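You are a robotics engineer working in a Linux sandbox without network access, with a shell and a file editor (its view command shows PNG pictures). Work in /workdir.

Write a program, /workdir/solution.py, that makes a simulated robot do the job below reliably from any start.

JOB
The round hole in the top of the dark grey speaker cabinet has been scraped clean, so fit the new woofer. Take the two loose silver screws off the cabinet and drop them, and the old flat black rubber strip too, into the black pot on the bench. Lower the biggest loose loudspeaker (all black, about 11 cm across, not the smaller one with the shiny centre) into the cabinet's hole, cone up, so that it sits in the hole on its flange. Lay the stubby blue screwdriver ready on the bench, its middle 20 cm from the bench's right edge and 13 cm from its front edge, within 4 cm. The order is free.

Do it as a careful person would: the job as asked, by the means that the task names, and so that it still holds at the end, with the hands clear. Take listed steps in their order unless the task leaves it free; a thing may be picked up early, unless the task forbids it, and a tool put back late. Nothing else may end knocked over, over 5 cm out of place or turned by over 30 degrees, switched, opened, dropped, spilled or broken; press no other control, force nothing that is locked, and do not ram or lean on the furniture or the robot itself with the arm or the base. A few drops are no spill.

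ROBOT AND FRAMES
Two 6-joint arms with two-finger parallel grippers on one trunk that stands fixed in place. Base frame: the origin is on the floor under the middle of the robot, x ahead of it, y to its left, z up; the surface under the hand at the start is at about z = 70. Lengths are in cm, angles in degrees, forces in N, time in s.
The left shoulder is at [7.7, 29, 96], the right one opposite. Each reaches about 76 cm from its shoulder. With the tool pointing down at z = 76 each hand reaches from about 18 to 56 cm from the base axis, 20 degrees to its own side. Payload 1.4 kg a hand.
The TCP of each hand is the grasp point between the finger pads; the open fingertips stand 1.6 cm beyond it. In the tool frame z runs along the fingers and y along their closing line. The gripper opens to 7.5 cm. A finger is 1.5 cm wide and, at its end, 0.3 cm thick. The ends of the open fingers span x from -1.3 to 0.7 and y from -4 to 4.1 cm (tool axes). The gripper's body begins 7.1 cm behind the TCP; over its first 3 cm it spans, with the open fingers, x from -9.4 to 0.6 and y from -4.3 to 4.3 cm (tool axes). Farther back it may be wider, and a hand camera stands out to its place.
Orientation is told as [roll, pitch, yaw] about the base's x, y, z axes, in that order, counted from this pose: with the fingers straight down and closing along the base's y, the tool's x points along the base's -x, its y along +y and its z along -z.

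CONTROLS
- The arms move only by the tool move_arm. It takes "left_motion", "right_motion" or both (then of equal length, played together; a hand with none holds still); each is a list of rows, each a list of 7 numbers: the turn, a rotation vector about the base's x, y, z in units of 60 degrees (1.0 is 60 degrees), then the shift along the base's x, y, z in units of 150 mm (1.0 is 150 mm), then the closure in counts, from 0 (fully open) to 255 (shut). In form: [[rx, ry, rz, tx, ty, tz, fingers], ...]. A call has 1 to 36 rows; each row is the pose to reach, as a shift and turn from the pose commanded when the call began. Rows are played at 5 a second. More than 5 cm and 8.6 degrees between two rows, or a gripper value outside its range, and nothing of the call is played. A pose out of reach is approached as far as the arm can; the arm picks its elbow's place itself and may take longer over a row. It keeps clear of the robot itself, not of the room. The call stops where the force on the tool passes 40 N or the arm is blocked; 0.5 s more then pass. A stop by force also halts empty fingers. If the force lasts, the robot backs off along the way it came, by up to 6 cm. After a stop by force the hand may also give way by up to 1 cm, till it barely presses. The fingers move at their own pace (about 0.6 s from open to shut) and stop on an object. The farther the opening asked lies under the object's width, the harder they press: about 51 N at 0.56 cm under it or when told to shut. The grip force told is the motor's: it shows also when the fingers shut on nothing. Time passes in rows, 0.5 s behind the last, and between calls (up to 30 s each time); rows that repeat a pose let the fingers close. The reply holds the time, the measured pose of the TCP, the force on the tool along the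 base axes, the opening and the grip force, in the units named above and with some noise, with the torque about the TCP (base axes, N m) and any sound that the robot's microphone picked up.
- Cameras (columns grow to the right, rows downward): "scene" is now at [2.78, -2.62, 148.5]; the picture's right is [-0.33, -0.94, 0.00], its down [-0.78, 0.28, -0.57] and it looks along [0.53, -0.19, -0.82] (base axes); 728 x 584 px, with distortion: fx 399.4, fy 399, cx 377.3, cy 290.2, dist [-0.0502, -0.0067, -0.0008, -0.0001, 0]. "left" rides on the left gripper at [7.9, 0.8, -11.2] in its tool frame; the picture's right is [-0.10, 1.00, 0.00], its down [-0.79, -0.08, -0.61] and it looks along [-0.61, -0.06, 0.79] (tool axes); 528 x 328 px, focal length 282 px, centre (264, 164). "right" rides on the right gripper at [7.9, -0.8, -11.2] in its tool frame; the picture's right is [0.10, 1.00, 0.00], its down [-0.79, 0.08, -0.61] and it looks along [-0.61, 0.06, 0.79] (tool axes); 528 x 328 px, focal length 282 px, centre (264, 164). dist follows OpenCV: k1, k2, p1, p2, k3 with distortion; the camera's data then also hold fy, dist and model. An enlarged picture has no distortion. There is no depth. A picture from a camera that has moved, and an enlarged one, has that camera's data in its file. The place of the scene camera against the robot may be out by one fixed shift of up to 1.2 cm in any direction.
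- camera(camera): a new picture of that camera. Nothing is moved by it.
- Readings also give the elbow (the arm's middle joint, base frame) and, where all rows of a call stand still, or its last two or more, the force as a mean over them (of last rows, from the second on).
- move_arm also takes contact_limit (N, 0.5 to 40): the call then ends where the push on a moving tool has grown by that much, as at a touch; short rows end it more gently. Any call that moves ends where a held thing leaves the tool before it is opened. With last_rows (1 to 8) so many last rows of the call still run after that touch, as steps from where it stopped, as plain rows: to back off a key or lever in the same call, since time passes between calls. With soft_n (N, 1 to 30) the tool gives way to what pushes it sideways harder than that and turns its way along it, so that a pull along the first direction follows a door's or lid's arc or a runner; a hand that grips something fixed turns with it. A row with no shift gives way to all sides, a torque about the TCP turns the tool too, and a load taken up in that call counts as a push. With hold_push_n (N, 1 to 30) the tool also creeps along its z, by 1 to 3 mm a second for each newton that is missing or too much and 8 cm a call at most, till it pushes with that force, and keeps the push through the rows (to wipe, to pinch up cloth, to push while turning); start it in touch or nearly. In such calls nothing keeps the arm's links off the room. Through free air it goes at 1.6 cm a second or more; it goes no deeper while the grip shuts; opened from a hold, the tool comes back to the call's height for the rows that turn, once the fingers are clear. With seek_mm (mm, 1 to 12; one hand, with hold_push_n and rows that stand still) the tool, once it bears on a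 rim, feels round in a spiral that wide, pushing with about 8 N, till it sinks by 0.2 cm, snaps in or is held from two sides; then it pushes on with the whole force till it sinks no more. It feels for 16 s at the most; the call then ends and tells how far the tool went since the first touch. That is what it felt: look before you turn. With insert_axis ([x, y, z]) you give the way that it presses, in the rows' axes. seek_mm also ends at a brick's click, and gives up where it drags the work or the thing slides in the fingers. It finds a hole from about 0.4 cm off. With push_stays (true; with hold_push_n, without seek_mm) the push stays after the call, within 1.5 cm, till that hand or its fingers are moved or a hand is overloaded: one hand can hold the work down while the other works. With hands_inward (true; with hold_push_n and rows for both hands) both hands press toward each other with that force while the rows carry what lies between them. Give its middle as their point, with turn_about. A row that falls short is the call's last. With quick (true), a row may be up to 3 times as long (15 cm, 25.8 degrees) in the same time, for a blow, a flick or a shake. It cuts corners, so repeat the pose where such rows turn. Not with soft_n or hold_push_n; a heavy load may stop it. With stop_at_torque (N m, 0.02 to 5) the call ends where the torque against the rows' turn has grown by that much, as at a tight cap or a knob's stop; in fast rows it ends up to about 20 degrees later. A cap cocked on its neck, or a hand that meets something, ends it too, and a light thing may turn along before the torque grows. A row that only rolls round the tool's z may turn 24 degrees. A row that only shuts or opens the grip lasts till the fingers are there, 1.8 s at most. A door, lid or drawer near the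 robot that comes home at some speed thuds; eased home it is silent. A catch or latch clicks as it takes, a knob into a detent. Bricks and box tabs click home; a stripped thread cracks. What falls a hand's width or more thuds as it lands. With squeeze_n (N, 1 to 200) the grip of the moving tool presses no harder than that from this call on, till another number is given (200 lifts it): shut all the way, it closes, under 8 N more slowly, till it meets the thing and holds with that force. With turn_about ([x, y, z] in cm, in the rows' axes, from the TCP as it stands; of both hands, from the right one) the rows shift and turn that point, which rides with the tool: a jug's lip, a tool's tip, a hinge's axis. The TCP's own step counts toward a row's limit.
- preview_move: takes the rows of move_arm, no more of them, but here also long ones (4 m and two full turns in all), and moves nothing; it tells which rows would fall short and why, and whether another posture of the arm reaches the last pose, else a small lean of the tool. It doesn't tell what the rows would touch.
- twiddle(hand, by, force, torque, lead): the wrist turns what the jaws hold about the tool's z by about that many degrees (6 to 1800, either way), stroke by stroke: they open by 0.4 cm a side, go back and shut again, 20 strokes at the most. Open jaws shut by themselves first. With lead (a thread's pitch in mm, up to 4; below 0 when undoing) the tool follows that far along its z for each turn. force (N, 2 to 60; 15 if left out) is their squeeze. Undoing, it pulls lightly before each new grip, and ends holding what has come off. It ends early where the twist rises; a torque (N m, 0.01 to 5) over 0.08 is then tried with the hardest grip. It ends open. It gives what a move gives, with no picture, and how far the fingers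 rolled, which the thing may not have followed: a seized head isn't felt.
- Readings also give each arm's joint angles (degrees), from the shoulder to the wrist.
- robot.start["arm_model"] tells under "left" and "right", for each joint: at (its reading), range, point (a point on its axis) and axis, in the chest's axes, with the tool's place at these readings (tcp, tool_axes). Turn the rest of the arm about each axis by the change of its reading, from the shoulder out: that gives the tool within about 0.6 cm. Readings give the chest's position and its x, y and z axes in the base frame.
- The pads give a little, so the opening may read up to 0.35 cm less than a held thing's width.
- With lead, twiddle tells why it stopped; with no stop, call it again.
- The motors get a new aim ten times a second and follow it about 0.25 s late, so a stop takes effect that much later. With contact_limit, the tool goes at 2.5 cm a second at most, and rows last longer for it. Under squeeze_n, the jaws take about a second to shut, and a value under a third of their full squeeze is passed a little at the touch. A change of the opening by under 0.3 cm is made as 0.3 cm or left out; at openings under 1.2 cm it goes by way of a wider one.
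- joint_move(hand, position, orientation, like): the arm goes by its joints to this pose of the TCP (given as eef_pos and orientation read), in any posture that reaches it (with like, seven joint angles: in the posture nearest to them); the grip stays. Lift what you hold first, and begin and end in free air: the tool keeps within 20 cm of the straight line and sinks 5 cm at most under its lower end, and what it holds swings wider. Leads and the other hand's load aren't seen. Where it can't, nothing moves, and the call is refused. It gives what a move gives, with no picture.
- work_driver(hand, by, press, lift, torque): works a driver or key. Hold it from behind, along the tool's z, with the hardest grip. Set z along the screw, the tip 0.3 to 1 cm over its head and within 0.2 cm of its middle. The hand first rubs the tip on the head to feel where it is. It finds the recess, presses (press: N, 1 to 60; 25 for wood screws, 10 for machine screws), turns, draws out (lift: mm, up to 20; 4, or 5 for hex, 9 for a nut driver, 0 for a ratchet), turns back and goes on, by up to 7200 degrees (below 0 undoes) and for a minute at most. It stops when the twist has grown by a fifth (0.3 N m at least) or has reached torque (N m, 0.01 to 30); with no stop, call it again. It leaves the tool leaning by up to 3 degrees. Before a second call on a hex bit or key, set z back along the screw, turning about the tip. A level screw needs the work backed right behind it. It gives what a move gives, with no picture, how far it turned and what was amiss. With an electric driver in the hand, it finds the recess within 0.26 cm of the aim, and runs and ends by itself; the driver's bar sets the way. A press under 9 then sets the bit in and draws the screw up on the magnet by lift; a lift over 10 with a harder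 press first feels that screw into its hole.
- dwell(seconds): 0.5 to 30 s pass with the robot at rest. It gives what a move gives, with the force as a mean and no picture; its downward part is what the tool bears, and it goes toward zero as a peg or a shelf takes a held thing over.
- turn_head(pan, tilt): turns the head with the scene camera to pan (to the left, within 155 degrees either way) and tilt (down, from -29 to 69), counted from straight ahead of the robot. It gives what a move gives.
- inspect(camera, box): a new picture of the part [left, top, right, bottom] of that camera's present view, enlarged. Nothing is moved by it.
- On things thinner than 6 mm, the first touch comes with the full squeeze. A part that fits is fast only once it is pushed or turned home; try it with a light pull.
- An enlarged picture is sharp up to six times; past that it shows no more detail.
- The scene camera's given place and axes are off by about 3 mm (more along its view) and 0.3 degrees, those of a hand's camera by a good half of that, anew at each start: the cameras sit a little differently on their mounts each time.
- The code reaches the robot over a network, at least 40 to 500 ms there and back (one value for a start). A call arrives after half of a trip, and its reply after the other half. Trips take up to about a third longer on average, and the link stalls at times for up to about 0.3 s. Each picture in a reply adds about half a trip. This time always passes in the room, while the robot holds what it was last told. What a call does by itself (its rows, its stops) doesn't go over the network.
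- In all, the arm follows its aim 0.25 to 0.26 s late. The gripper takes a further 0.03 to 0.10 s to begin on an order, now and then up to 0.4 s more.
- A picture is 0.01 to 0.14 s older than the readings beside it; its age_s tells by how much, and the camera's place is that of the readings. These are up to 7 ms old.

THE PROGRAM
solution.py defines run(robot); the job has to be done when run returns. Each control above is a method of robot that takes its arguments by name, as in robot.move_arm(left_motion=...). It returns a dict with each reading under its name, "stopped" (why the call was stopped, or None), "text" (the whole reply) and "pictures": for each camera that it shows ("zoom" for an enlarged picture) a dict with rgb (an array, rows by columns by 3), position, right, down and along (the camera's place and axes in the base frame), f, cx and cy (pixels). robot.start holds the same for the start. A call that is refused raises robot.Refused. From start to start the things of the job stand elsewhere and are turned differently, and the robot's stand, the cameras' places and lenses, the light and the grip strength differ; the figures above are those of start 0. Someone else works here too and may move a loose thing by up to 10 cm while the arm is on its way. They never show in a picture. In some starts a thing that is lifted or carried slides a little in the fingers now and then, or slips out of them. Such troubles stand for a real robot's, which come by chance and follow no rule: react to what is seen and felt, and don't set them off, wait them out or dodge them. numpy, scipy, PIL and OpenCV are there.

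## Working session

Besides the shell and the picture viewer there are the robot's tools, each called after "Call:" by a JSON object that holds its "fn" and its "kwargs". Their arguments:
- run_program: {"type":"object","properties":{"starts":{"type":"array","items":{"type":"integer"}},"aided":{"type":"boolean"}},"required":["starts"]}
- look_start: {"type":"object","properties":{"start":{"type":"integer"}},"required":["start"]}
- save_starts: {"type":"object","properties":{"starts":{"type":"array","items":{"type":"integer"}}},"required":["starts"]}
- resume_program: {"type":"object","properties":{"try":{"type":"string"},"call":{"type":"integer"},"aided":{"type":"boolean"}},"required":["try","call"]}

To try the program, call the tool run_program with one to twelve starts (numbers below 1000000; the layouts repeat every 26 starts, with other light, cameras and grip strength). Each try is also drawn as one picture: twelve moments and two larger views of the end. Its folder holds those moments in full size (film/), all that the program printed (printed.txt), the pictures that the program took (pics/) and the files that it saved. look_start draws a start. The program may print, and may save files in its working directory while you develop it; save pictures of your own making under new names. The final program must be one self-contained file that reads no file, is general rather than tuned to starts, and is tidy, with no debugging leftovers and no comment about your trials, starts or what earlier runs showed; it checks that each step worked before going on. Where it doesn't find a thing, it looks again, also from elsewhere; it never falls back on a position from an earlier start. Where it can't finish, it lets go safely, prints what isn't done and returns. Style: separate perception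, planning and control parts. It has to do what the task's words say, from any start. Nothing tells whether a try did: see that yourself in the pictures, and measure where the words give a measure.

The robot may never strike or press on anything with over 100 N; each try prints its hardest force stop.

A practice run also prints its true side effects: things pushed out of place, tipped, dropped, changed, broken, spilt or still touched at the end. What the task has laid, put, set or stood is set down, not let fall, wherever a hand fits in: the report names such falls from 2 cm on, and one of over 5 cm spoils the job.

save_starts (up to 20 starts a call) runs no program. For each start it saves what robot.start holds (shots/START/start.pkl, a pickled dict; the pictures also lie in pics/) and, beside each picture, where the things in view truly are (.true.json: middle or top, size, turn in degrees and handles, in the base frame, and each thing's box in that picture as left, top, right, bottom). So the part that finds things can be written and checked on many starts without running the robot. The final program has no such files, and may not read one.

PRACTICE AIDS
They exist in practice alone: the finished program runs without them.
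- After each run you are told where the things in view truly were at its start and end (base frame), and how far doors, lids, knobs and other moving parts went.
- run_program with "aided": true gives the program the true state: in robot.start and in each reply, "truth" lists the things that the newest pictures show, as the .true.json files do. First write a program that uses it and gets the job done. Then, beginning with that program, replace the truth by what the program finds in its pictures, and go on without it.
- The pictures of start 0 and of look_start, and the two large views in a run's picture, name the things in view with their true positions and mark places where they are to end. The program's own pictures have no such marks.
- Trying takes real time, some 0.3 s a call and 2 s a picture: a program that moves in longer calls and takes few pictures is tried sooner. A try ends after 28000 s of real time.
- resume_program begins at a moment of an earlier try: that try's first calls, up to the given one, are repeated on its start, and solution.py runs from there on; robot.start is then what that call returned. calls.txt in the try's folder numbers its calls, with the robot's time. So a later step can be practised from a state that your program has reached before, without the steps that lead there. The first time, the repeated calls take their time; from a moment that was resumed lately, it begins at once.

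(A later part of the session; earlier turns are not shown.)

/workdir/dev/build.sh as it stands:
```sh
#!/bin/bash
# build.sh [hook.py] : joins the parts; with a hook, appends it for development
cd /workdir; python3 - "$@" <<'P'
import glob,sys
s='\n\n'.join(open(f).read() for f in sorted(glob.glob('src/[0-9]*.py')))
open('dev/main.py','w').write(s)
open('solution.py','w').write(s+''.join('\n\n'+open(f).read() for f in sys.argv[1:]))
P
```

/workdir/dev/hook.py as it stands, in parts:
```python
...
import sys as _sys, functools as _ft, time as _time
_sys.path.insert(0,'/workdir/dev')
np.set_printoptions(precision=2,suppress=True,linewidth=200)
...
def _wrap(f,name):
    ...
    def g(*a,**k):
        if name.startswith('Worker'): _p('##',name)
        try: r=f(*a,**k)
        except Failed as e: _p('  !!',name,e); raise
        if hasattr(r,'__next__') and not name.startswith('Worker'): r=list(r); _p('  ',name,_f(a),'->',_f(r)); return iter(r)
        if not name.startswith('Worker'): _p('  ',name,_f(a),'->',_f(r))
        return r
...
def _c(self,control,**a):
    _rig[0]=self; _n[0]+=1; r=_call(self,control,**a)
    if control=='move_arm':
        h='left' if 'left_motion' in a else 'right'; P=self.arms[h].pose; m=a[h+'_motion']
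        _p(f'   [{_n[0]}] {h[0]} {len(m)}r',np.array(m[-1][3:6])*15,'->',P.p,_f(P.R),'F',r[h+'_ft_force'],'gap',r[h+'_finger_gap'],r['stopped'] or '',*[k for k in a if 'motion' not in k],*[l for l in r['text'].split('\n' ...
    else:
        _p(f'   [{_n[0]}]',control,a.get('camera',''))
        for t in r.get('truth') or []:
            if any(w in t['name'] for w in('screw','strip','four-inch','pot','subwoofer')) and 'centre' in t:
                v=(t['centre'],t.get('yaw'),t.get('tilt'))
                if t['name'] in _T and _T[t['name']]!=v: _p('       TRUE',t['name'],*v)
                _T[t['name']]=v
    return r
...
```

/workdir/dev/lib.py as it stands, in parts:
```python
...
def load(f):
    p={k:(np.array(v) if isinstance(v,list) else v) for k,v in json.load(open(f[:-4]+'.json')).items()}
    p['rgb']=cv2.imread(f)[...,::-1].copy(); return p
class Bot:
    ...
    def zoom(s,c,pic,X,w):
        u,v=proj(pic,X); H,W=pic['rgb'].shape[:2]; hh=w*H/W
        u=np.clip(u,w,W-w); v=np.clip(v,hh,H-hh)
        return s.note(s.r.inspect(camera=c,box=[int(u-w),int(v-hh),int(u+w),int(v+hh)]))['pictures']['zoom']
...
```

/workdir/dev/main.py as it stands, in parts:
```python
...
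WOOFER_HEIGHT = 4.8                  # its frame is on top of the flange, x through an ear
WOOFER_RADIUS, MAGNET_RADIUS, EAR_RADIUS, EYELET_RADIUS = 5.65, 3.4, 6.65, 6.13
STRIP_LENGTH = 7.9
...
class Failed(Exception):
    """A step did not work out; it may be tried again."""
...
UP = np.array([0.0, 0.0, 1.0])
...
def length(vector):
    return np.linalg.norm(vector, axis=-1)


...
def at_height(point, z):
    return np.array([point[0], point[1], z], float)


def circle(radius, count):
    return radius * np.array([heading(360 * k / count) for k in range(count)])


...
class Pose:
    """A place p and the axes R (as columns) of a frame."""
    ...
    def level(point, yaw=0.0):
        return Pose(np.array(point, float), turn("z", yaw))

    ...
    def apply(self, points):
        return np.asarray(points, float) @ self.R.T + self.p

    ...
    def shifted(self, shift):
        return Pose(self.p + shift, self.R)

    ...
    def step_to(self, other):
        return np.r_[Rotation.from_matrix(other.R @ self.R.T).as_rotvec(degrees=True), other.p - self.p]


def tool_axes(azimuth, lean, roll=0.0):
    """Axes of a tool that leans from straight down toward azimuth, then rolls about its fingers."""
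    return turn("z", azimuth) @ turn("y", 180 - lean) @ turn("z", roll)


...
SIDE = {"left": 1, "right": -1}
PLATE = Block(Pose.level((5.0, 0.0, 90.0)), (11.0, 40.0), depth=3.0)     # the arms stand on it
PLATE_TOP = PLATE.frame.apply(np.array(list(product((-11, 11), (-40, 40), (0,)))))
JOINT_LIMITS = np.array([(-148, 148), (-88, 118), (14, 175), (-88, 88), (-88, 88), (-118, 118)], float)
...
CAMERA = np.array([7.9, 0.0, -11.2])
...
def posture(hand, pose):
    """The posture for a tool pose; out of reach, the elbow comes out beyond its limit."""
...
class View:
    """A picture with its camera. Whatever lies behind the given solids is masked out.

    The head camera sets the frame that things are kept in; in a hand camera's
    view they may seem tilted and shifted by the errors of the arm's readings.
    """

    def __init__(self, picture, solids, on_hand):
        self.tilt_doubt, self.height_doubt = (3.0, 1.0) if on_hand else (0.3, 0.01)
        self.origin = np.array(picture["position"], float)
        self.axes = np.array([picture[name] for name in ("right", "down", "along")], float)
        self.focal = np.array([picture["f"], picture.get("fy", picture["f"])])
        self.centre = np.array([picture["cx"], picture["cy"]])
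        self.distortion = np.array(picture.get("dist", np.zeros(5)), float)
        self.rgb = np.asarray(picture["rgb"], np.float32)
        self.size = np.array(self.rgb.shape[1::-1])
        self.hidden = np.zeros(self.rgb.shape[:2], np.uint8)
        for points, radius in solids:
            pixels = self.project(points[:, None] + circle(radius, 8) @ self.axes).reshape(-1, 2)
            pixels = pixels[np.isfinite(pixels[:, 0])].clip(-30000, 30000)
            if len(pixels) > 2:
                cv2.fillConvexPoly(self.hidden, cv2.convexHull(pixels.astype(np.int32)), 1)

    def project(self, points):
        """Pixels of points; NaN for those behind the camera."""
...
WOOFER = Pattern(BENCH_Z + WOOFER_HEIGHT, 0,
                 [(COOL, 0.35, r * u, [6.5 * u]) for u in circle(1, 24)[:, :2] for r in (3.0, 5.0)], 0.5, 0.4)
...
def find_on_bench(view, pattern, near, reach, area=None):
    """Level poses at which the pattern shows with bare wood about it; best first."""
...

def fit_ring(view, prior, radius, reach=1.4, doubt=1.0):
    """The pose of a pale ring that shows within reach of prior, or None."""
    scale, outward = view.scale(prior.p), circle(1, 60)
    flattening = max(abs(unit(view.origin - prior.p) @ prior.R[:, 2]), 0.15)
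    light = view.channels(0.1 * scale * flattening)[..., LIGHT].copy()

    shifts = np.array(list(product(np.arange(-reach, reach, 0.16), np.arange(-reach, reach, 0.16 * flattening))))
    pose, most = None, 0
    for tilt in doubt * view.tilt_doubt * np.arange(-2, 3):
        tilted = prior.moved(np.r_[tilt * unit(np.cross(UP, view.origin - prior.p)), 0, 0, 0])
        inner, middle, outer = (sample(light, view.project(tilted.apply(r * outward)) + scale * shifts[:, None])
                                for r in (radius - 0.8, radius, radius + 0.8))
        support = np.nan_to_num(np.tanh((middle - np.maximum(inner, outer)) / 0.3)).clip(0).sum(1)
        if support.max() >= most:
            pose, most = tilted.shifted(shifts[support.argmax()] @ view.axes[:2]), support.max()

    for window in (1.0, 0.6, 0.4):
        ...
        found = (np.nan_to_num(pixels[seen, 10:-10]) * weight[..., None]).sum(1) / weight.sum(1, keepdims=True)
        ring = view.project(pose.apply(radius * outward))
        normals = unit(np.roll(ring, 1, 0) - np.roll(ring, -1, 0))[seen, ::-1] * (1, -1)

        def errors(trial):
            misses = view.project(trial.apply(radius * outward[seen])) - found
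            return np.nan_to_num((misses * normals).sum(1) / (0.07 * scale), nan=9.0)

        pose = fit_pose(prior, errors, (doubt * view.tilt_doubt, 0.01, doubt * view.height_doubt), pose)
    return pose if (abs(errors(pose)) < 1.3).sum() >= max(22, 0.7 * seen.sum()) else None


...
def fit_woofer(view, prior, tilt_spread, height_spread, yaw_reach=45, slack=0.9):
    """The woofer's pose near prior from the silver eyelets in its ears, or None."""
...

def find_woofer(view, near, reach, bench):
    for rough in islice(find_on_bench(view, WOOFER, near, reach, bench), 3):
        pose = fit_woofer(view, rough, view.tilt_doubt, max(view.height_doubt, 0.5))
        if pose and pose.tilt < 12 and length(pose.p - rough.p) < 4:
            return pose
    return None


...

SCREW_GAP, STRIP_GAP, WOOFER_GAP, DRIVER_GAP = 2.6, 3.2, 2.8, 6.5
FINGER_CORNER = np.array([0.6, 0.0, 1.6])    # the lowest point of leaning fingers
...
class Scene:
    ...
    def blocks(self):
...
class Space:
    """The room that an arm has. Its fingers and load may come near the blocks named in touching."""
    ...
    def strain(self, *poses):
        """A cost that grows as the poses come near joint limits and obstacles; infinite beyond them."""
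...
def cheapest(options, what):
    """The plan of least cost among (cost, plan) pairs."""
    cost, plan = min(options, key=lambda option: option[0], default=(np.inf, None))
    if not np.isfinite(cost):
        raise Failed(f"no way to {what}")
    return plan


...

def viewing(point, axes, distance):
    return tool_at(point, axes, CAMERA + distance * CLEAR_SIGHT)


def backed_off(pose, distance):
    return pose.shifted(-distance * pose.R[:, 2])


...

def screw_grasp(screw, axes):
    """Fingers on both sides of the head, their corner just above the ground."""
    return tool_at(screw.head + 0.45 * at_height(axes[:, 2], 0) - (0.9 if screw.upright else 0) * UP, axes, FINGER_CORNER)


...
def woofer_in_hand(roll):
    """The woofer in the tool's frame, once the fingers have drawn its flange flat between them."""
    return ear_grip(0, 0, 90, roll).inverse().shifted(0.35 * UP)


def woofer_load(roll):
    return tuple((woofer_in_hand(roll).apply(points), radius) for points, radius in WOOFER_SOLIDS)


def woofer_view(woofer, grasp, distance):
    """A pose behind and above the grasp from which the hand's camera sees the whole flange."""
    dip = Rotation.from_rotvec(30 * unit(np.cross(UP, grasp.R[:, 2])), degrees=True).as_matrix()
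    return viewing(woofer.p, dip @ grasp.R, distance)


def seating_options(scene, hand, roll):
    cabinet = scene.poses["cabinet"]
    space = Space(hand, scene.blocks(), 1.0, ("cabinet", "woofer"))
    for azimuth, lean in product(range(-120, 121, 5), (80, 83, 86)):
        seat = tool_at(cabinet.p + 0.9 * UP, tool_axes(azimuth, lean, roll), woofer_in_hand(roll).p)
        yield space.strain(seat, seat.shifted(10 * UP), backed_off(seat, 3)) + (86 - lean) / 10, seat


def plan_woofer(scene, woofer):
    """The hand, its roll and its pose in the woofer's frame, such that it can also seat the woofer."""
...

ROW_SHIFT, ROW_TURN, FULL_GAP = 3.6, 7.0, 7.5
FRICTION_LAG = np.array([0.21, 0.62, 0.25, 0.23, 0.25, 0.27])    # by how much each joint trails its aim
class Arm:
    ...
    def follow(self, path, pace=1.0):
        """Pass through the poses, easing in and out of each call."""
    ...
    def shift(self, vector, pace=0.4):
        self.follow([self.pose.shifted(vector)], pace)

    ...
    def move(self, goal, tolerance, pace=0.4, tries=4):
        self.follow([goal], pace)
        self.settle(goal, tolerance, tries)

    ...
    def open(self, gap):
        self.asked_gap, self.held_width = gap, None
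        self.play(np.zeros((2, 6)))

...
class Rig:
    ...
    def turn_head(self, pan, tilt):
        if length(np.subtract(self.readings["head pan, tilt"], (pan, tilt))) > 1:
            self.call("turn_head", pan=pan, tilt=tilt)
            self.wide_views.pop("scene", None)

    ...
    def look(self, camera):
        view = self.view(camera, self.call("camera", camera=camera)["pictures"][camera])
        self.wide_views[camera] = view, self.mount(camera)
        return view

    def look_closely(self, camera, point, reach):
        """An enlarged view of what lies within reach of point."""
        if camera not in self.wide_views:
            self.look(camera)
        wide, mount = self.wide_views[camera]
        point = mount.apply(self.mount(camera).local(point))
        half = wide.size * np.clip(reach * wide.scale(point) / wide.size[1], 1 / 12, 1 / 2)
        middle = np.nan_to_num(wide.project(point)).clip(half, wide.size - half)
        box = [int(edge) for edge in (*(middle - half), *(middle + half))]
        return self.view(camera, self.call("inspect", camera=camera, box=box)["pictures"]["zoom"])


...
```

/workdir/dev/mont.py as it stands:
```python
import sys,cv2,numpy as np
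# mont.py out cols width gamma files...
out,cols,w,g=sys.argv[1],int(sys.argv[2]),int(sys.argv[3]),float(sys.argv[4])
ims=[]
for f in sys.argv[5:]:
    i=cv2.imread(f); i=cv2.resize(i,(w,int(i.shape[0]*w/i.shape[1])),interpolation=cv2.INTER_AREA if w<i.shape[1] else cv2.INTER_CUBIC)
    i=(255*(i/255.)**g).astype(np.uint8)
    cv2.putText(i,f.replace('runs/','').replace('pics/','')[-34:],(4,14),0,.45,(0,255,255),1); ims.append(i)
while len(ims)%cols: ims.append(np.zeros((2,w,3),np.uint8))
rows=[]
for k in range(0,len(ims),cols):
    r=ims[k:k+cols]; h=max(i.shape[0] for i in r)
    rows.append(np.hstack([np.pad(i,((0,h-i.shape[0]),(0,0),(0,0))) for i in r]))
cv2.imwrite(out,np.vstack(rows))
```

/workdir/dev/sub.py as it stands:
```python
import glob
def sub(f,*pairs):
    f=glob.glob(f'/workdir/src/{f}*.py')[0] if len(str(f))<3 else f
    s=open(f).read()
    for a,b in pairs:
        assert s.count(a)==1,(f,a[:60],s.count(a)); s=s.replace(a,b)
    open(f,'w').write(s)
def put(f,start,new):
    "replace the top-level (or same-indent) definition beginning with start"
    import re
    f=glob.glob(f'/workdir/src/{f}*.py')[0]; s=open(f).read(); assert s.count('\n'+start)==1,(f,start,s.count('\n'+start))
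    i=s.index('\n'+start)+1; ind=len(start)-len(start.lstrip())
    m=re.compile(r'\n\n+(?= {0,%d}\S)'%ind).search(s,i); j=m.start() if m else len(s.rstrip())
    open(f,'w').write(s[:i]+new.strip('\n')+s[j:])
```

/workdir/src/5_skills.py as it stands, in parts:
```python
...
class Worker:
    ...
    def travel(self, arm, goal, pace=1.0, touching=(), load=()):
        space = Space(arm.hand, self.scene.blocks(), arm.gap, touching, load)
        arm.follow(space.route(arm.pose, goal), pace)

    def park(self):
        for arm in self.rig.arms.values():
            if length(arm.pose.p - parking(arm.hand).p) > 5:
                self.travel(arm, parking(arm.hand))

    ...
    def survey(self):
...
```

```bash
cd /workdir; python3 - <<'P'
import sys; sys.path.insert(0,'/workdir/dev')
from sub import *
sub(1,("6.65, 6.13","6.65, 6.05"))
sub(2,('''    The head camera sets the frame that things are kept in; in a hand camera's
    view they may seem tilted and shifted by the errors of the arm's readings.
''','''    doubts tells by how much things may seem tilted, and too high or low,
    because the camera is not quite where it is said to be.
'''),('''solids, on_hand):
        self.tilt_doubt, self.height_doubt = (3.0, 1.0) if on_hand else (0.3, 0.01)''','''solids, doubts):
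        self.tilt_doubt, self.height_doubt = doubts'''),
(", reach=1.4, doubt=1.0)",", reach=1.4)"),("doubt * view.tilt_doubt * np","view.tilt_doubt * np"),
("(doubt * view.tilt_doubt, 0.01, doubt * view.height_doubt)","(view.tilt_doubt, 0.01, view.height_doubt)"))
put(2,'def find_woofer','''
def find_woofer(view, near):
    rough = next(find_on_bench(view, WOOFER, near, 3), None)
    pose = rough and fit_woofer(view, rough, view.tilt_doubt, view.height_doubt)
    return pose if pose and pose.tilt < 12 and length(pose.p - rough.p) < 4 else None
''')
put(4,'    def view','''
    def view(self, camera, picture, enlarged):
        if camera in self.arms:
            return View(picture, self.arms[camera].solids()[:3] + [(PLATE_TOP, 0.5)], (3.0, 1.0))
        solids = [solid for arm in self.arms.values() for solid in arm.solids()]
        return View(picture, solids + [(PLATE_TOP, 1.0)], (0.3, 0.7 if enlarged else 0.01))
''')
sub(4,('["pictures"][camera])','["pictures"][camera], enlarged=False)'),('["pictures"]["zoom"])','["pictures"]["zoom"], enlarged=True)'))
sub(1,("product((-11, 11), (-40, 40), (0,))","product((-11, 0, 11), range(-40, 41, 10), (0,))"))
sub(3,('''def screw_grasp(''','''def plan_look_down(scene, point):
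    """A hand, and a pose from which its camera looks steeply down at a point of the bench."""
    def options():
        for hand, azimuth, lean in product(SIDE, range(0, 360, 15), (-15, 0)):
            pose = viewing(point, tool_axes(azimuth, lean), 25)
            yield Space(hand, scene.blocks(), FULL_GAP).strain(pose) - pose.apply(CAMERA)[0] / 5, (hand, pose)

    return cheapest(options(), "look at the bench")


def screw_grasp('''))
sub(4,("ROW_SHIFT, ROW_TURN, FULL_GAP = 3.6, 7.0, 7.5","ROW_SHIFT, ROW_TURN = 3.6, 7.0"))
sub(3,("SCREW_GAP, STRIP_GAP, WOOFER_GAP, DRIVER_GAP = 2.6, 3.2, 2.8, 6.5","SCREW_GAP, STRIP_GAP, WOOFER_GAP, DRIVER_GAP, FULL_GAP = 2.6, 3.2, 2.8, 6.5, 7.5"))
open('src/5_skills.py','a').write('''
    def take_woofer(self):
        self.survey()
        woofer = find_woofer(self.rig.look_closely("scene", self.poses["woofer"].p, 10), self.poses["woofer"].p)
        if not woofer:
            raise Failed("no woofer")
        woofer = self.poses["woofer"] = Pose.level(at_height(woofer.p, WOOFER.z), woofer.yaw)
        hand, roll, grip = plan_woofer(self.scene, woofer)
        arm = self.rig.arms[hand]
        arm.open(WOOFER_GAP)
        self.travel(arm, woofer_view(woofer, woofer @ grip, 30))
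        seen = fit_woofer(self.rig.look_closely(hand, woofer.p, 9), woofer, 3, 1, yaw_reach=12)
        if not seen:
            raise Failed("the woofer is not where it was")
        grasp = Pose((seen @ grip).p, (woofer @ grip).R)
        arm.move(backed_off(grasp, 3), 0.3, pace=0.6)
        self.rig.look(hand)
        arm.move(grasp, 0.3, pace=0.2, tries=2)
        self.rig.look(hand)
        try:
            arm.grip(0.08, 0.8)
        except Failed:
            arm.open(WOOFER_GAP)
            arm.follow([backed_off(grasp, 5)])
            raise
        self.rig.look(hand)
        arm.shift(13 * UP, pace=0.3)
        self.rig.look(hand)
        return arm, roll

    def seat_woofer(self, arm, roll):
        del self.poses["woofer"]
        seat = cheapest(seating_options(self.scene, arm.hand, roll), "seat the woofer")
        self.travel(arm, seat.shifted(12 * UP), pace=0.5, load=woofer_load(roll))
        arm.move(seat.shifted(9 * UP), 0.7, pace=0.3)
        offset = np.zeros(3)
        for height in (6, 3, 0):
            felt = arm.pose @ woofer_in_hand(roll)
            seen = fit_woofer(self.rig.look_closely("scene", felt.p, 10), felt.shifted(offset), 4, 1.5)
            if seen:
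                offset = seen.p - felt.p
            arm.move(seat.shifted(height * UP - offset), 0.4, pace=0.2, tries=3)
        self.rig.look_closely("scene", felt.p, 10)
        self.rig.look(arm.hand)
        arm.shift(-2.5 * UP, pace=0.15)
        self.rig.look(arm.hand)
        arm.open(1.3)
        self.rig.look(arm.hand)
        arm.shift(-4 * at_height(seat.R[:, 2], 0), pace=0.08)
        self.rig.look(arm.hand)
        arm.shift(6 * UP - 2 * seat.R[:, 2])
        self.rig.look_closely("scene", felt.p, 10)
''')
P
cat > /tmp/r.py <<'P'
def run(robot):
    w=Worker(robot)
    try:
        w.seat_woofer(*w.take_woofer())
    except Failed as e: print(e)
    w.park()
P
sed -i "s/if hasattr(r,'__next__') and not name.startswith('Worker'): r=list(r); _p('  ',name,_f(a),'->',_f(r))/if hasattr(r,'__next__') and not name.startswith('Worker'): r=list(r); _p('  ',name,'->',len(r),_f(r[:1]))/; s/if t\['name'\] in _T and _T\[t\['name'\]\]!=v: _p/if v not in _T.setdefault(t['name'],[v]): _p/; s/_T\[t\['name'\]\]=v/_T[t['name']].append(v)/" dev/hook.py
bash dev/build.sh dev/hook.py /tmp/r.py
```

```text
(no output)
```

Call:
{"fn": "run_program", "kwargs": {"starts": [38,40,28], "aided": true}}

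```text
start 38: the program ran to its end; ended at 110 s after 40 calls; force stops 0; side effects: new woofer is still touched; picture: runs/014_start38/film.png
truly, at the start (base frame, cm): black rubber strip middle [33.9, 19.9, 70.1], turned 128.0 degrees; new four-inch woofer middle [45.3, 0.0, 72.4], turned 92.0 degrees; round woofer hole top [68.8, -8.7, 82.3], turned -54.0 degrees; stubby screwdriver middle [46.7, -21.1, 71.6], turned -169.0 degrees; repair bench top top [61.5, 34.8, 70.0], turned -90.0 degrees; low black pot middle [51.0, 19.1, 74.3], turned 17.0 degrees; iron socket switch middle [27.2, -10.0, 61.1], turned to -12.0 degrees (shut -12.0, open 12.0); pink repair ticket middle [59.0, -3.8, 70.1], its own corners [[60.1, -0.2, 70.0], [55.3, -3.8, 70.0], [57.9, -7.4, 70.0], [62.7, -3.9, 70.0]], 100% lying open; right bench drawer middle [42.5, 18.0, 59.7], slid to 0.0 (shut 0.0, open 28.0)
truly, at the end (base frame, cm): black rubber strip middle [33.9, 19.9, 70.1], turned 128.0 degrees; old screw middle [66.7, 0.1, 87.1], turned -31.0 degrees; new four-inch woofer middle [16.0, 51.5, 96.7], turned -112.0 degrees; round woofer hole top [70.4, -5.7, 82.3], turned -45.0 degrees; stubby screwdriver middle [46.7, -21.1, 71.6], turned -169.0 degrees; repair bench top top [61.5, 34.8, 70.0], turned -90.0 degrees
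truly, parts that move: iron socket switch turns from -12 (shut) to 12 (open) degrees: -12 at the start, -12 to -12 on the way, -12 at the end; right bench drawer slides from 0 (shut) to 280 (open) mm: 0 at the start, 0 to 0 on the way, 0 at the end; radio volume knob turns from 0 (shut) to 270 (open) degrees: 0 at the start, 0 to 0 on the way, 0 at the end; radio tuning knob turns from 0 (shut) to 270 (open) degrees: 0 at the start, 0 to 0 on the way, 0 at the end; radio tone knob turns from 0 (shut) to 270 (open) degrees: 0 at the start, 0 to 0 on the way, 0 at the end; radio mode slider slides from 0 (shut) to 12 (open) mm: 0 at the start, 0 to 0 on the way, 0 at the end
the left arm was stopped: stopped in row 6 (left hand): the arm was blocked; the commanded pose is now the measured one

start 40: the program crashed; ended at 107 s after 42 calls; force stops 1, the hardest at 40 N; side effects: small woofer tipped; small woofer was pushed out of place; new woofer is still touched; picture: runs/014_start40/film.png
truly, at the start (base frame, cm): black rubber strip middle [35.2, 8.6, 70.1], turned 80.0 degrees; black pot top [46.7, 23.4, 70.4], turned 87.0 degrees; new four-inch woofer middle [26.8, -14.6, 72.4], turned -9.0 degrees; round woofer hole top [63.8, -8.7, 82.3], turned -54.0 degrees; stubby screwdriver middle [43.2, -20.1, 71.6], turned -72.0 degrees; low black pot middle [46.7, 23.4, 74.3], turned 87.0 degrees; terminal tag middle [61.4, 21.8, 75.1], turned -40.0 degrees; pink repair ticket middle [54.0, -3.8, 70.1], its own corners [[55.1, -0.2, 70.0], [50.3, -3.8, 70.0], [52.9, -7.4, 70.0], [57.7, -3.9, 70.0]], 100% lying open; amplifier board middle [60.6, 29.7, 76.6], turned -90.0 degrees; right bench drawer middle [37.5, 18.0, 59.7], slid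 to 0.0 (shut 0.0, open 28.0); subwoofer cabinet middle [65.7, -7.3, 80.8], turned -54.0 degrees; three-inch woofer middle [64.9, 24.4, 76.7], turned -78.0 degrees; radio volume knob middle [59.1, 41.0, 80.6], turned to 0.0 degrees (shut 0.0, open 270.0)
truly, at the end (base frame, cm): black rubber strip middle [35.2, 8.6, 70.1], turned 80.0 degrees; old screw middle [67.1, -0.3, 87.6], turned -94.0 degrees; new four-inch woofer middle [58.1, 19.1, 79.2], turned 70.0 degrees; round woofer hole top [64.5, -9.0, 82.3], turned -58.0 degrees; stubby screwdriver middle [43.2, -20.1, 71.6], turned -72.0 degrees; repair bench top top [56.5, 34.8, 70.0], turned -90.0 degrees; three-inch woofer middle [64.9, 23.6, 77.8], turned -147.0 degrees; amplifier board middle [60.6, 29.7, 76.6], turned -90.0 degrees; square speaker box middle [65.5, 25.3, 72.6], turned -90.0 degrees; low black pot middle [46.7, 23.4, 74.3], turned 87.0 degrees; radio volume knob middle [59.1, 41.0, 80.6], turned to 0.0 degrees (shut 0.0, open 270.0); radio tuning knob middle [59.1, 43.3, 80.6], turned to 0.0 degrees (shut 0.0, open 270.0); black speaker wire middle [66.5, 5.9, 72.4]; small black driver middle [80.2, 20.5, 77.4], turned -110.0 degrees; red speaker wire middle [66.5, 5.5, 72.3]; round lamp plate middle [79.9, 27.7, 76.8], turned -90.0 degrees
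truly, parts that move: right bench drawer slides from 0 (shut) to 280 (open) mm: 0 at the start, 0 to 0 on the way, 0 at the end; radio volume knob turns from 0 (shut) to 270 (open) degrees: 0 at the start, 0 to 0 on the way, 0 at the end; radio tuning knob turns from 0 (shut) to 270 (open) degrees: 0 at the start, 0 to 0 on the way, 0 at the end; radio tone knob turns from 0 (shut) to 270 (open) degrees: 0 at the start, 0 to 0 on the way, 0 at the end; radio mode slider slides from 0 (shut) to 12 (open) mm: 0 at the start, 0 to 0 on the way, 0 at the end; iron socket switch turns from -12 (shut) to 12 (open) degrees: -12 at the start, -12 to -12 on the way, -12 at the end
the left arm was stopped: stopped in row 4 (left hand): the force on the tool passed its limit at 40 N (the readings are from after the stop); the commanded pose is now the measured one
Traceback (most recent call last):
  File "solution.py", line 1210, in run
    w.park()
    ~~~~~~^^
  File "solution.py", line 1023, in park
    self.travel(arm, parking(arm.hand))
    ~~~~~~~~~~~^^^^^^^^^^^^^^^^^^^^^^^^
  File "solution.py", line 1018, in travel
    arm.follow(space.route(arm.pose, goal), pace)
    ~~~~~~~~~~^^^^^^^^^^^^^^^^^^^^^^^^^^^^^^^^^^^
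  File "solution.py", line 911, in follow
    self.lead([pose_at(row) for row in first + (last - first) * eased])
    ~~~~~~~~~^^^^^^^^^^^^^^^^^^^^^^^^^^^^^^^^^^^^^^^^^^^^^^^^^^^^^^^^^^
  File "solution.py", line 921, in lead
    self.play([start.step_to(aim) for aim in aims])
    ~~~~~~~~~^^^^^^^^^^^^^^^^^^^^^^^^^^^^^^^^^^^^^^
  File "solution.py", line 894, in play
    raise Failed("it slipped out of the fingers")
<run_path>.Failed: it slipped out of the fingers

start 28: the program ran to its end; ended at 44 s after 24 calls; force stops 0; side effects: none; picture: runs/014_start28/film.png
truly, at the start (base frame, cm): black rubber strip middle [31.9, -1.7, 70.1], turned 88.0 degrees; black pot top [52.3, -16.1, 70.4], turned 13.0 degrees; old screw middle [50.1, -42.8, 87.6], turned -135.0 degrees; old screw middle [45.5, -41.0, 87.6], turned -135.0 degrees; new four-inch woofer middle [27.7, -22.8, 72.4], turned 159.0 degrees; round woofer hole top [42.5, -47.7, 82.3], turned -99.0 degrees; stubby screwdriver middle [19.1, -38.5, 71.6], turned -93.0 degrees; repair bench top top [68.1, -11.8, 70.0], turned -135.0 degrees; subwoofer cabinet middle [44.8, -48.1, 80.8], turned -99.0 degrees; pink repair ticket middle [39.0, -37.3, 70.1], its own corners [[42.3, -35.6, 70.0], [36.4, -34.6, 70.0], [35.7, -39.1, 70.0], [41.6, -40.0, 70.0]], 100% lying open; red speaker wire middle [54.0, -39.2, 72.3]; black speaker wire middle [54.2, -38.9, 72.4]; black flat screwdriver middle [39.4, -64.3, 72.9], turned -128.0 degrees; low black pot middle [52.3, -16.1, 74.3], turned 13.0 degrees; terminal tag middle [62.3, -24.5, 75.1], turned -85.0 degrees; short cream wire middle [64.3, -28.9, 75.1], turned -135.0 degrees
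truly, at the end (base frame, cm): black rubber strip middle [31.9, -1.7, 70.1], turned 88.0 degrees; black pot top [52.3, -16.1, 70.4], turned 13.0 degrees; new four-inch woofer middle [27.7, -22.8, 72.4], turned 159.0 degrees; round woofer hole top [42.5, -47.7, 82.3], turned -99.0 degrees; stubby screwdriver middle [19.1, -38.5, 71.6], turned -93.0 degrees; repair bench top top [68.1, -11.8, 70.0], turned -135.0 degrees; subwoofer cabinet middle [44.8, -48.1, 80.8], turned -99.0 degrees; black flat screwdriver middle [39.4, -64.3, 72.9], turned -128.0 degrees; pink repair ticket middle [39.0, -37.3, 70.1], its own corners [[42.3, -35.6, 70.0], [36.4, -34.6, 70.0], [35.7, -39.1, 70.0], [41.6, -40.0, 70.0]], 100% lying open
truly, parts that move: right bench drawer slides from 0 (shut) to 280 (open) mm: 0 at the start, 0 to 0 on the way, 0 at the end
the fingers shut to 0.0 cm
```

```bash
cd /workdir; sed -n '/plan_woofer/,$p' runs/014_start38/log.txt | cut -c1-150 | grep -v camera; cd runs; python3 ../dev/mont.py ../pics/m.png 5 310 0.7 $(ls 014_start{38,28}/pics/*.png | grep -v -e scene -e 000_)
```

```text
   plan_woofer (. <[44.5   0.72 74.8 ] y-43 t0.0>) -> (left 90 <[-0.51 -6.17  0.12] y160 t110.0>)
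   [7] l 2r [0. 0. 0.] -> [ 14.98  51.91 104.11] az68/23 F [0.6, -0.3, 0.3] gap 2.85 
   [8] l 19r [ 27.15 -19.82  -7.04] -> [41.75 32.23 97.16] az63/24 F [-4.8, 1.6, -2.9] gap 2.85 
   [9] l 19r [ -8.17 -34.87  -9.72] -> [34.   -2.64 87.56] az27/40 F [-1.1, 6.7, 0.9] gap 2.85 
   [11] inspect left
   fit_woofer (. <[44.5   0.72 74.8 ] y-43 t0.0> 3 1) -> <[44.99 -0.19 75.38] y-42 t1.8>
   [12] l 14r [  3.97  -3.08 -11.  ] -> [37.99 -5.86 76.65] az27/70 F [-1.7, 11.6, 3.5] gap 2.85 
   [14] l 9r [ 2.73  1.71 -0.96] -> [40.22 -4.01 74.45] az27/70 F [-0.4, -6.3, -2.3] gap 2.85 
   [15] l 4r [ 0.16 -0.28  0.84] -> [40.49 -4.32 75.46] az27/70 F [1.0, -11.9, -4.9] gap 2.85 
   [17] l 3r [0. 0. 0.] -> [41.03 -4.1  77.19] az27/75 F [0.4, -5.5, -0.6] gap 0.18 
       TRUE new four-inch woofer [45.4, 0.1, 73.1] 92.0 14
   [19] l 21r [ 0.03 -0.06 13.29] -> [40.32 -4.32 85.63] az28/66 F [0.0, 0.2, -7.4] gap 0.18 
       TRUE new four-inch woofer [43.9, -0.7, 80.3] 95.0 24
## Worker.seat_woofer
   [21] l 28r [  2.9  -11.81   8.25] -> [ 42.25 -15.19  92.81] az-31/39 F [1.8, -4.3, -6.2] gap 0.18 
   [22] l 28r [ 3.69 -4.84 14.43] -> [ 46.49 -20.21 106.37] az-73/67 F [-1.1, 1.2, -2.4] gap 0.18 
   [23] l 28r [ 19.67  19.63 -10.3 ] -> [66.66 -1.32 95.86] az-70/82 F [0.1, -1.8, -2.5] gap 0.18 
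   [24] l 12r [-0.89 -0.28  1.65] -> [66.19 -1.71 97.59] az-72/86 F [-0.9, 0.2, -2.1] gap 0.18 
   [25] inspect scene
       TRUE new four-inch woofer [69.6, -7.2, 94.3] -3.0 6
   fit_woofer (. <[67.99 -8.16 97.28] y108 t3.7> 4 1.50) -> <[67.28 -7.94 96.47] y112 t2.0>
   [26] l 8r [ 0.61 -0.1  -3.5 ] -> [66.47 -1.62 93.52] az-70/85 F [-2.8, 0.6, -4.2] gap 0.18 
   [27] l 4r [ 0.18 -0.11  1.52] -> [66.77 -1.68 94.17] az-70/86 F [-4.6, 2.2, -4.2] gap 0.18 
   [28] l 3r [-0.09 -0.07  0.55] -> [66.76 -1.69 94.26] az-70/86 F [0.9, 0.2, -6.8] gap 0.18 
   [29] l 3r [-0.07 -0.07  0.57] -> [66.78 -1.63 94.25] az-70/86 F [-7.0, 1.7, -5.4] gap 0.18 
   [30] inspect scene
       TRUE new four-inch woofer [70.4, -6.7, 90.8] -1.0 7
   fit_woofer (. <[68.07 -7.79 93.05] y110 t4.4> 4 1.50) -> <[64.76 -6.86 94.74] y144 t9.7>
   [31] l 14r [ 3.25 -1.01 -4.93] -> [69.92 -2.9  92.51] az-70/88 F [-9.9, 3.5, -1.1] gap 0.18 
   [32] l 4r [ 0.16  0.3  -1.46] -> [69.99 -2.8  92.43] az-70/88 F [-7.8, 3.1, -0.1] gap 0.18 
   [33] l 4r [ 0.03  0.09 -1.39] -> [70.01 -2.77 92.37] az-70/88 F [-0.8, 0.4, -1.6] gap 0.18 
   [34] l 4r [-0.01  0.02 -1.35] -> [70.01 -2.7  92.23] az-70/88 F [-3.8, 0.4, 1.6] gap 0.16 
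   [35] inspect scene
       TRUE new four-inch woofer [73.7, -8.1, 89.6] -2.0 4
   fit_woofer (. <[67.98 -7.95 92.96] y110 t3.4> 4 1.50) -> <[67.71 -7.25 93.65] y134 t1.3>
   [36] l 15r [ 0.15 -0.96 -5.48] -> [70.41 -3.54 91.46] az-71/91 F [-8.1, 5.0, 4.2] gap 0.18 
   [37] l 6r [-0.13  0.12 -3.48] -> [70.65 -3.68 91.31] az-71/91 F [-3.7, 2.9, 6.1] gap 0.18 
   [38] l 6r [-0.25  0.2  -3.19] -> [70.73 -3.81 91.66] az-72/91 F [4.9, -0.7, -1.2] gap 0.18 stopped in row 6 (left hand): the arm was blocked; the c
  !! Worker.seat_woofer the left arm was stopped: stopped in row 6 (left hand): the arm was blocked; the commanded pose is now the measured one
   [39] l 30r [-7.46 52.05 25.87] -> [ 62.83  47.97 109.29] az-5/62 F [8.0, 3.3, -2.9] gap 0.18 
   [40] l 30r [-49.1    3.77 -12.48] -> [ 14.06  51.68 103.64] az72/18 F [1.8, 1.7, -2.9] gap 0.18 
```

View /workdir/pics/m.png

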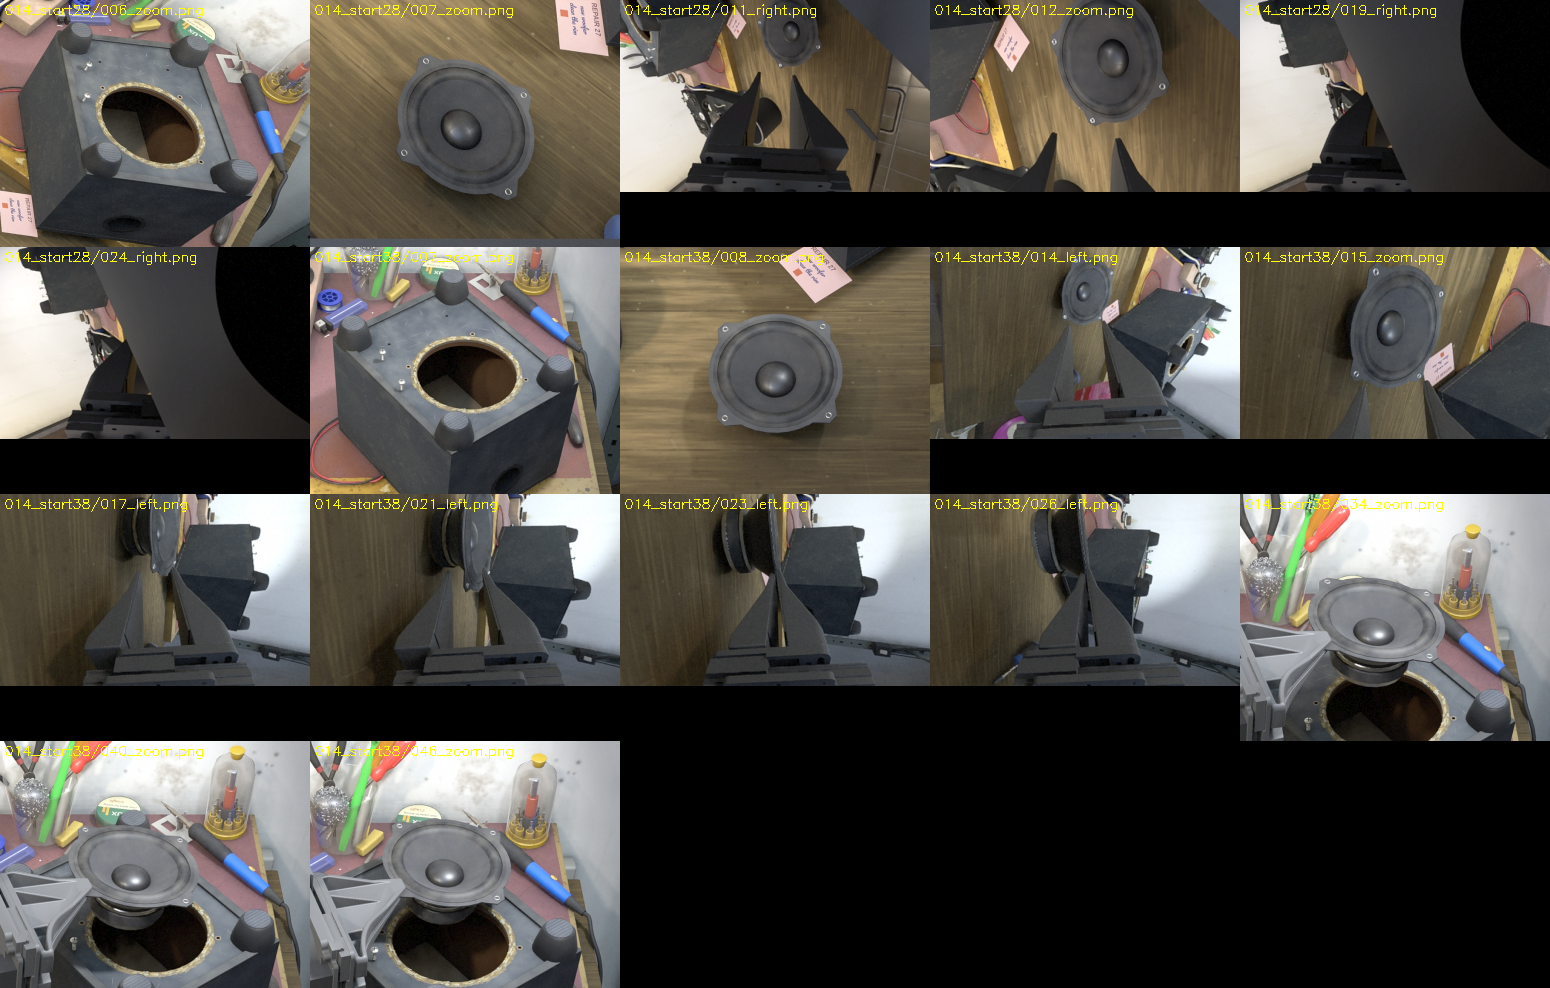

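```bash
cd /workdir; wc -l src/*; sed -n '/plan_woofer/,$p' runs/014_start28/log.txt | cut -c1-130 | head -12; grep -e fit_woofer -e TRUE runs/014_start40/log.txt | cut -c1-150; ls runs/014_start28/film | head -20; python3 - <<'P'
import cv2,numpy as np,glob
a=[cv2.imread(f)[130:480,130:580] for f in ['runs/014_start38/pics/034_zoom.png','runs/014_start38/pics/040_zoom.png',sorted(glob.glob('runs/014_start40/pics/*zoom.png'))[3]]]
f=sorted(glob.glob('runs/014_start28/film/*.png')); b=[cv2.resize(cv2.imread(x),(675,500)) for x in (f[7],f[-1])]
cv2.imwrite('pics/m.png',np.vstack([np.hstack(a),np.hstack(b)]))
P
```

```text
  208 src/1_geometry.py
  390 src/2_perception.py
  251 src/3_planning.py
  145 src/4_control.py
  156 src/5_skills.py
 1150 total
   plan_woofer (. <[ 28.36 -22.93  74.8 ] y24 t0.0>) -> (right -90 <[-0.3   6.28  0.18] y180 t115.0>)
   [7] r 2r [0. 0. 0.] -> [ 15.   -51.86 104.08] az-67/22 F [0.9, -1.0, 0.4] gap 2.86 
   [8] r 25r [  7.52  36.98 -15.38] -> [ 22.56 -14.94  88.89] az-66/36 F [0.2, -2.3, 0.2] gap 2.86 
   [9] camera right
   [10] inspect right
   fit_woofer (. <[ 28.36 -22.93  74.8 ] y24 t0.0> 3 1) -> <[ 26.51 -22.43  73.83] y20 t1.2>
   [11] r 13r [  0.44   0.83 -13.38] -> [ 22.85 -14.34  80.18] az-66/55 F [-1.2, -4.1, 2.6] gap 2.86 
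   [12] r 6r [ 0.07  0.13 -3.34] -> [ 22.85 -14.33  80.18] az-66/55 F [0.2, -2.9, 1.1] gap 2.86 
   [13] r 6r [ 0.07  0.12 -3.34] -> [ 22.85 -14.33  80.18] az-66/55 F [-0.3, -2.4, 0.5] gap 2.86 
   [14] r 6r [ 0.07  0.12 -3.34] -> [ 22.85 -14.32  80.18] az-66/55 F [-1.2, -2.9, 2.0] gap 2.86 
   [15] r 6r [ 0.07  0.12 -3.34] -> [ 22.85 -14.32  80.18] az-66/55 F [-1.2, -3.3, 1.7] gap 2.86 
   [16] camera right
       TRUE old screw [61.2, -1.8, 87.6] -90.0 0
   fit_woofer (. <[ 27.44 -14.02  74.8 ] y0 t0.0> 0.30 0.70) -> <[ 27.52 -13.97  74.86] y36 t0.0>
   fit_woofer (. <[ 27.52 -13.97  74.8 ] y36 t0.0> 3 1) -> <[ 26.83 -15.66  74.44] y34 t4.3>
       TRUE new four-inch woofer [26.6, -14.7, 73.0] -6.0 13
       TRUE new four-inch woofer [27.5, -13.4, 79.6] -7.0 28
       TRUE new four-inch woofer [57.3, -7.3, 94.1] 2.0 8
   fit_woofer (. <[64.26 -8.21 97.47] y120 t3.9> 4 1.50) -> <[ 58.25  -5.76 100.98] y136 t10.8>
       TRUE old screw [66.2, 0.0, 87.6] -91.0 0
       TRUE old screw [61.6, -1.9, 87.6] -91.0 0
       TRUE new four-inch woofer [63.7, -9.2, 89.2] 1.0 5
       TRUE subwoofer cabinet [66.0, -7.5, 80.8] -55.0 0
   fit_woofer (. <[64.43 -8.27 96.3 ] y120 t2.7> 4 1.50) -> <[62.39 -7.28 96.02] y145 t5.2>
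       TRUE old screw [67.0, -0.2, 87.6] -94.0 0
       TRUE new four-inch woofer [65.2, -9.7, 89.1] 4.0 5
       TRUE subwoofer cabinet [66.5, -7.7, 80.8] -58.0 0
   fit_woofer (. <[64.44 -7.82 98.39] y121 t7.2> 4 1.50) -> <[66.72 -6.72 97.45] y156 t10.9>
00_0s.png
01_9s.png
02_9s.png
03_11s.png
04_21s.png
05_21s.png
06_26s.png
07_26s.png
08_32s.png
09_44s.png
10_44s.png
11_44s.png
```

View /workdir/pics/m.png

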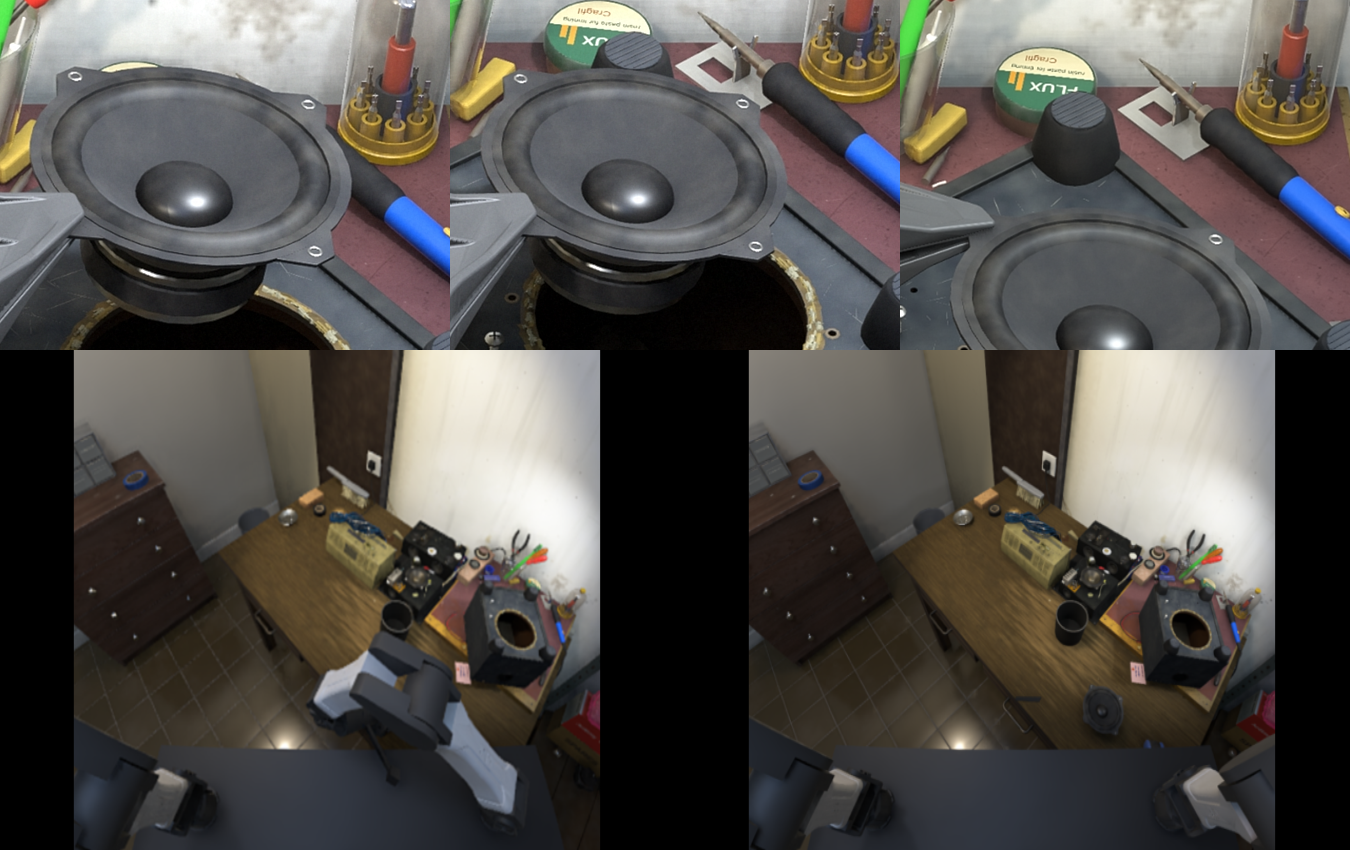

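```bash
cd /workdir; cat > /tmp/r.py <<'P'
def run(robot):
    w=Worker(robot); w.park(); w.rig.turn_head(0,69); w.rig.look('scene')
    a=w.rig.arms['right']
    for P in (Pose(np.array([30,-12,103.]),tool_axes(120,25,0)),Pose(np.array([30,2,88.]),tool_axes(150,35,0)),Pose(np.array([27,4,78.]),tool_axes(150,45,0))):
        print(posture('right',P).round()); w.travel(a,P); w.rig.look('right')
    w.travel(a,Pose(np.array([30,0,90.]),tool_axes(0,0,0)))
    for z in (74,80,86,92,98):
        G=Pose(np.array([30,-5,z]),tool_axes(0,0,0)); P=a.pose
        rows=[[*map(float,P.step_to(G.shifted(np.array([-k,0,0.])))/(60,60,60,15,15,15)),0] for k in range(22)]
        print(z,robot.preview_move(right_motion=rows)['text'][:330].replace('\n',' '))
P
bash dev/build.sh /tmp/r.py; sed -n 13,14p runs/014_start28/calls.txt | cut -c1-400
```

```text
13 26.3 s move_arm
14 27.4 s move_arm
```

Call:
{"fn": "run_program", "kwargs": {"starts": [28], "aided": true}}

```text
start 28: the program ran to its end; ended at 37 s after 18 calls; force stops 0; side effects: none; picture: runs/015_start28/film.png
truly, at the start (base frame, cm): black rubber strip middle [31.9, -1.7, 70.1], turned 88.0 degrees; black pot top [52.3, -16.1, 70.4], turned 13.0 degrees; old screw middle [50.1, -42.8, 87.6], turned -135.0 degrees; old screw middle [45.5, -41.0, 87.6], turned -135.0 degrees; new four-inch woofer middle [27.7, -22.8, 72.4], turned 159.0 degrees; round woofer hole top [42.5, -47.7, 82.3], turned -99.0 degrees; stubby screwdriver middle [19.1, -38.5, 71.6], turned -93.0 degrees; repair bench top top [68.1, -11.8, 70.0], turned -135.0 degrees; subwoofer cabinet middle [44.8, -48.1, 80.8], turned -99.0 degrees; pink repair ticket middle [39.0, -37.3, 70.1], its own corners [[42.3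, -35.6, 70.0], [36.4, -34.6, 70.0], [35.7, -39.1, 70.0], [41.6, -40.0, 70.0]], 100% lying open; red speaker wire middle [54.0, -39.2, 72.3]; black speaker wire middle [54.2, -38.9, 72.4]; black flat screwdriver middle [39.4, -64.3, 72.9], turned -128.0 degrees; low black pot middle [52.3, -16.1, 74.3], turned 13.0 degrees; terminal tag middle [62.3, -24.5, 75.1], turned -85.0 degrees; short cream wire middle [64.3, -28.9, 75.1], turned -135.0 degrees
truly, at the end (base frame, cm): black rubber strip middle [31.9, -1.7, 70.1], turned 88.0 degrees; black pot top [52.3, -16.1, 70.4], turned 13.0 degrees; new four-inch woofer middle [27.7, -22.8, 72.4], turned 159.0 degrees; stubby screwdriver middle [19.1, -38.5, 71.6], turned -93.0 degrees; repair bench top top [68.1, -11.8, 70.0], turned -135.0 degrees; low black pot middle [52.3, -16.1, 74.3], turned 13.0 degrees; right bench drawer middle [42.8, -10.2, 59.7], slid to 0.0 (shut 0.0, open 28.0); terminal tag middle [62.3, -24.5, 75.1], turned -85.0 degrees; amplifier board middle [67.4, -18.3, 76.6], turned -135.0 degrees
truly, parts that move: right bench drawer slides from 0 (shut) to 280 (open) mm: 0 at the start, 0 to 0 on the way, 0 at the end
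[ 31.   7.  85.  87.  25. -89.]
[  45.   37.   80.   74.   34. -108.]
[  46.   48.   88.   57.   43. -109.]
74 right hand would fall short: row 6, 7, 8, 9, 10, 11, 12, 13, 14, 15, 16, 17, 18, 19, 20, 21, 22 (row 6: the arm would meet the robot's body; short by 1.0 cm and 0.0 degrees; no clear posture reaches the last pose from here)
80 right hand would fall short: row 15, 16, 17, 18, 19, 20, 21, 22 (row 15: the arm would meet the robot's body; short by 1.0 cm and 0.0 degrees; no clear posture reaches the last pose from here)
86 right hand would fall short: row 15, 16, 17, 18, 19, 20, 21, 22 (row 15: the arm would meet the robot's body; short by 0.9 cm and 0.0 degrees; no clear posture reaches the last pose from here)
92 every row is in reach
98 every row is in reach
```

```bash
cd /workdir; cat > /tmp/t.py <<'P'
import sys,glob; sys.path.insert(0,'/workdir/dev')
from main import *; from lib import load
o=[]
for f in [f for f in sorted(glob.glob('runs/015_start28/pics/*.png')) if '000_' not in f]+['runs/014_start28/pics/011_right.png','runs/014_start28/pics/019_right.png']:
    v=View(load(f),[],(1,1)); im=(255*(cv2.imread(f)/255.)**.6).astype(np.uint8); print(f,v.origin.round(1))
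    for P in [(16,y,90) for y in range(-40,41,2)]+[(x,y,90) for x in range(-6,16,2) for y in(-40,40)]:
        u=v.project(P)
        if np.isfinite(u[0]) and abs(u).max()<999: cv2.circle(im,tuple(u.astype(int).tolist()),2,(0,0,255),-1)
    o.append(f'/tmp/o{len(o)}.png'); cv2.imwrite(o[-1],im)
P
python3 /tmp/t.py; python3 dev/mont.py pics/m.png 3 520 1 /tmp/o[0-5].png
```

```text
runs/015_start28/pics/005_scene.png [  1.4   0.  146.9]
runs/015_start28/pics/010_right.png [ 36.8 -22.  109.5]
runs/015_start28/pics/012_right.png [41.9 -3.6 92.9]
runs/015_start28/pics/015_right.png [39.3 -1.9 80. ]
runs/014_start28/pics/011_right.png [ 13.  -12.8  98.5]
runs/014_start28/pics/019_right.png [12.1 -9.6 87.2]
```

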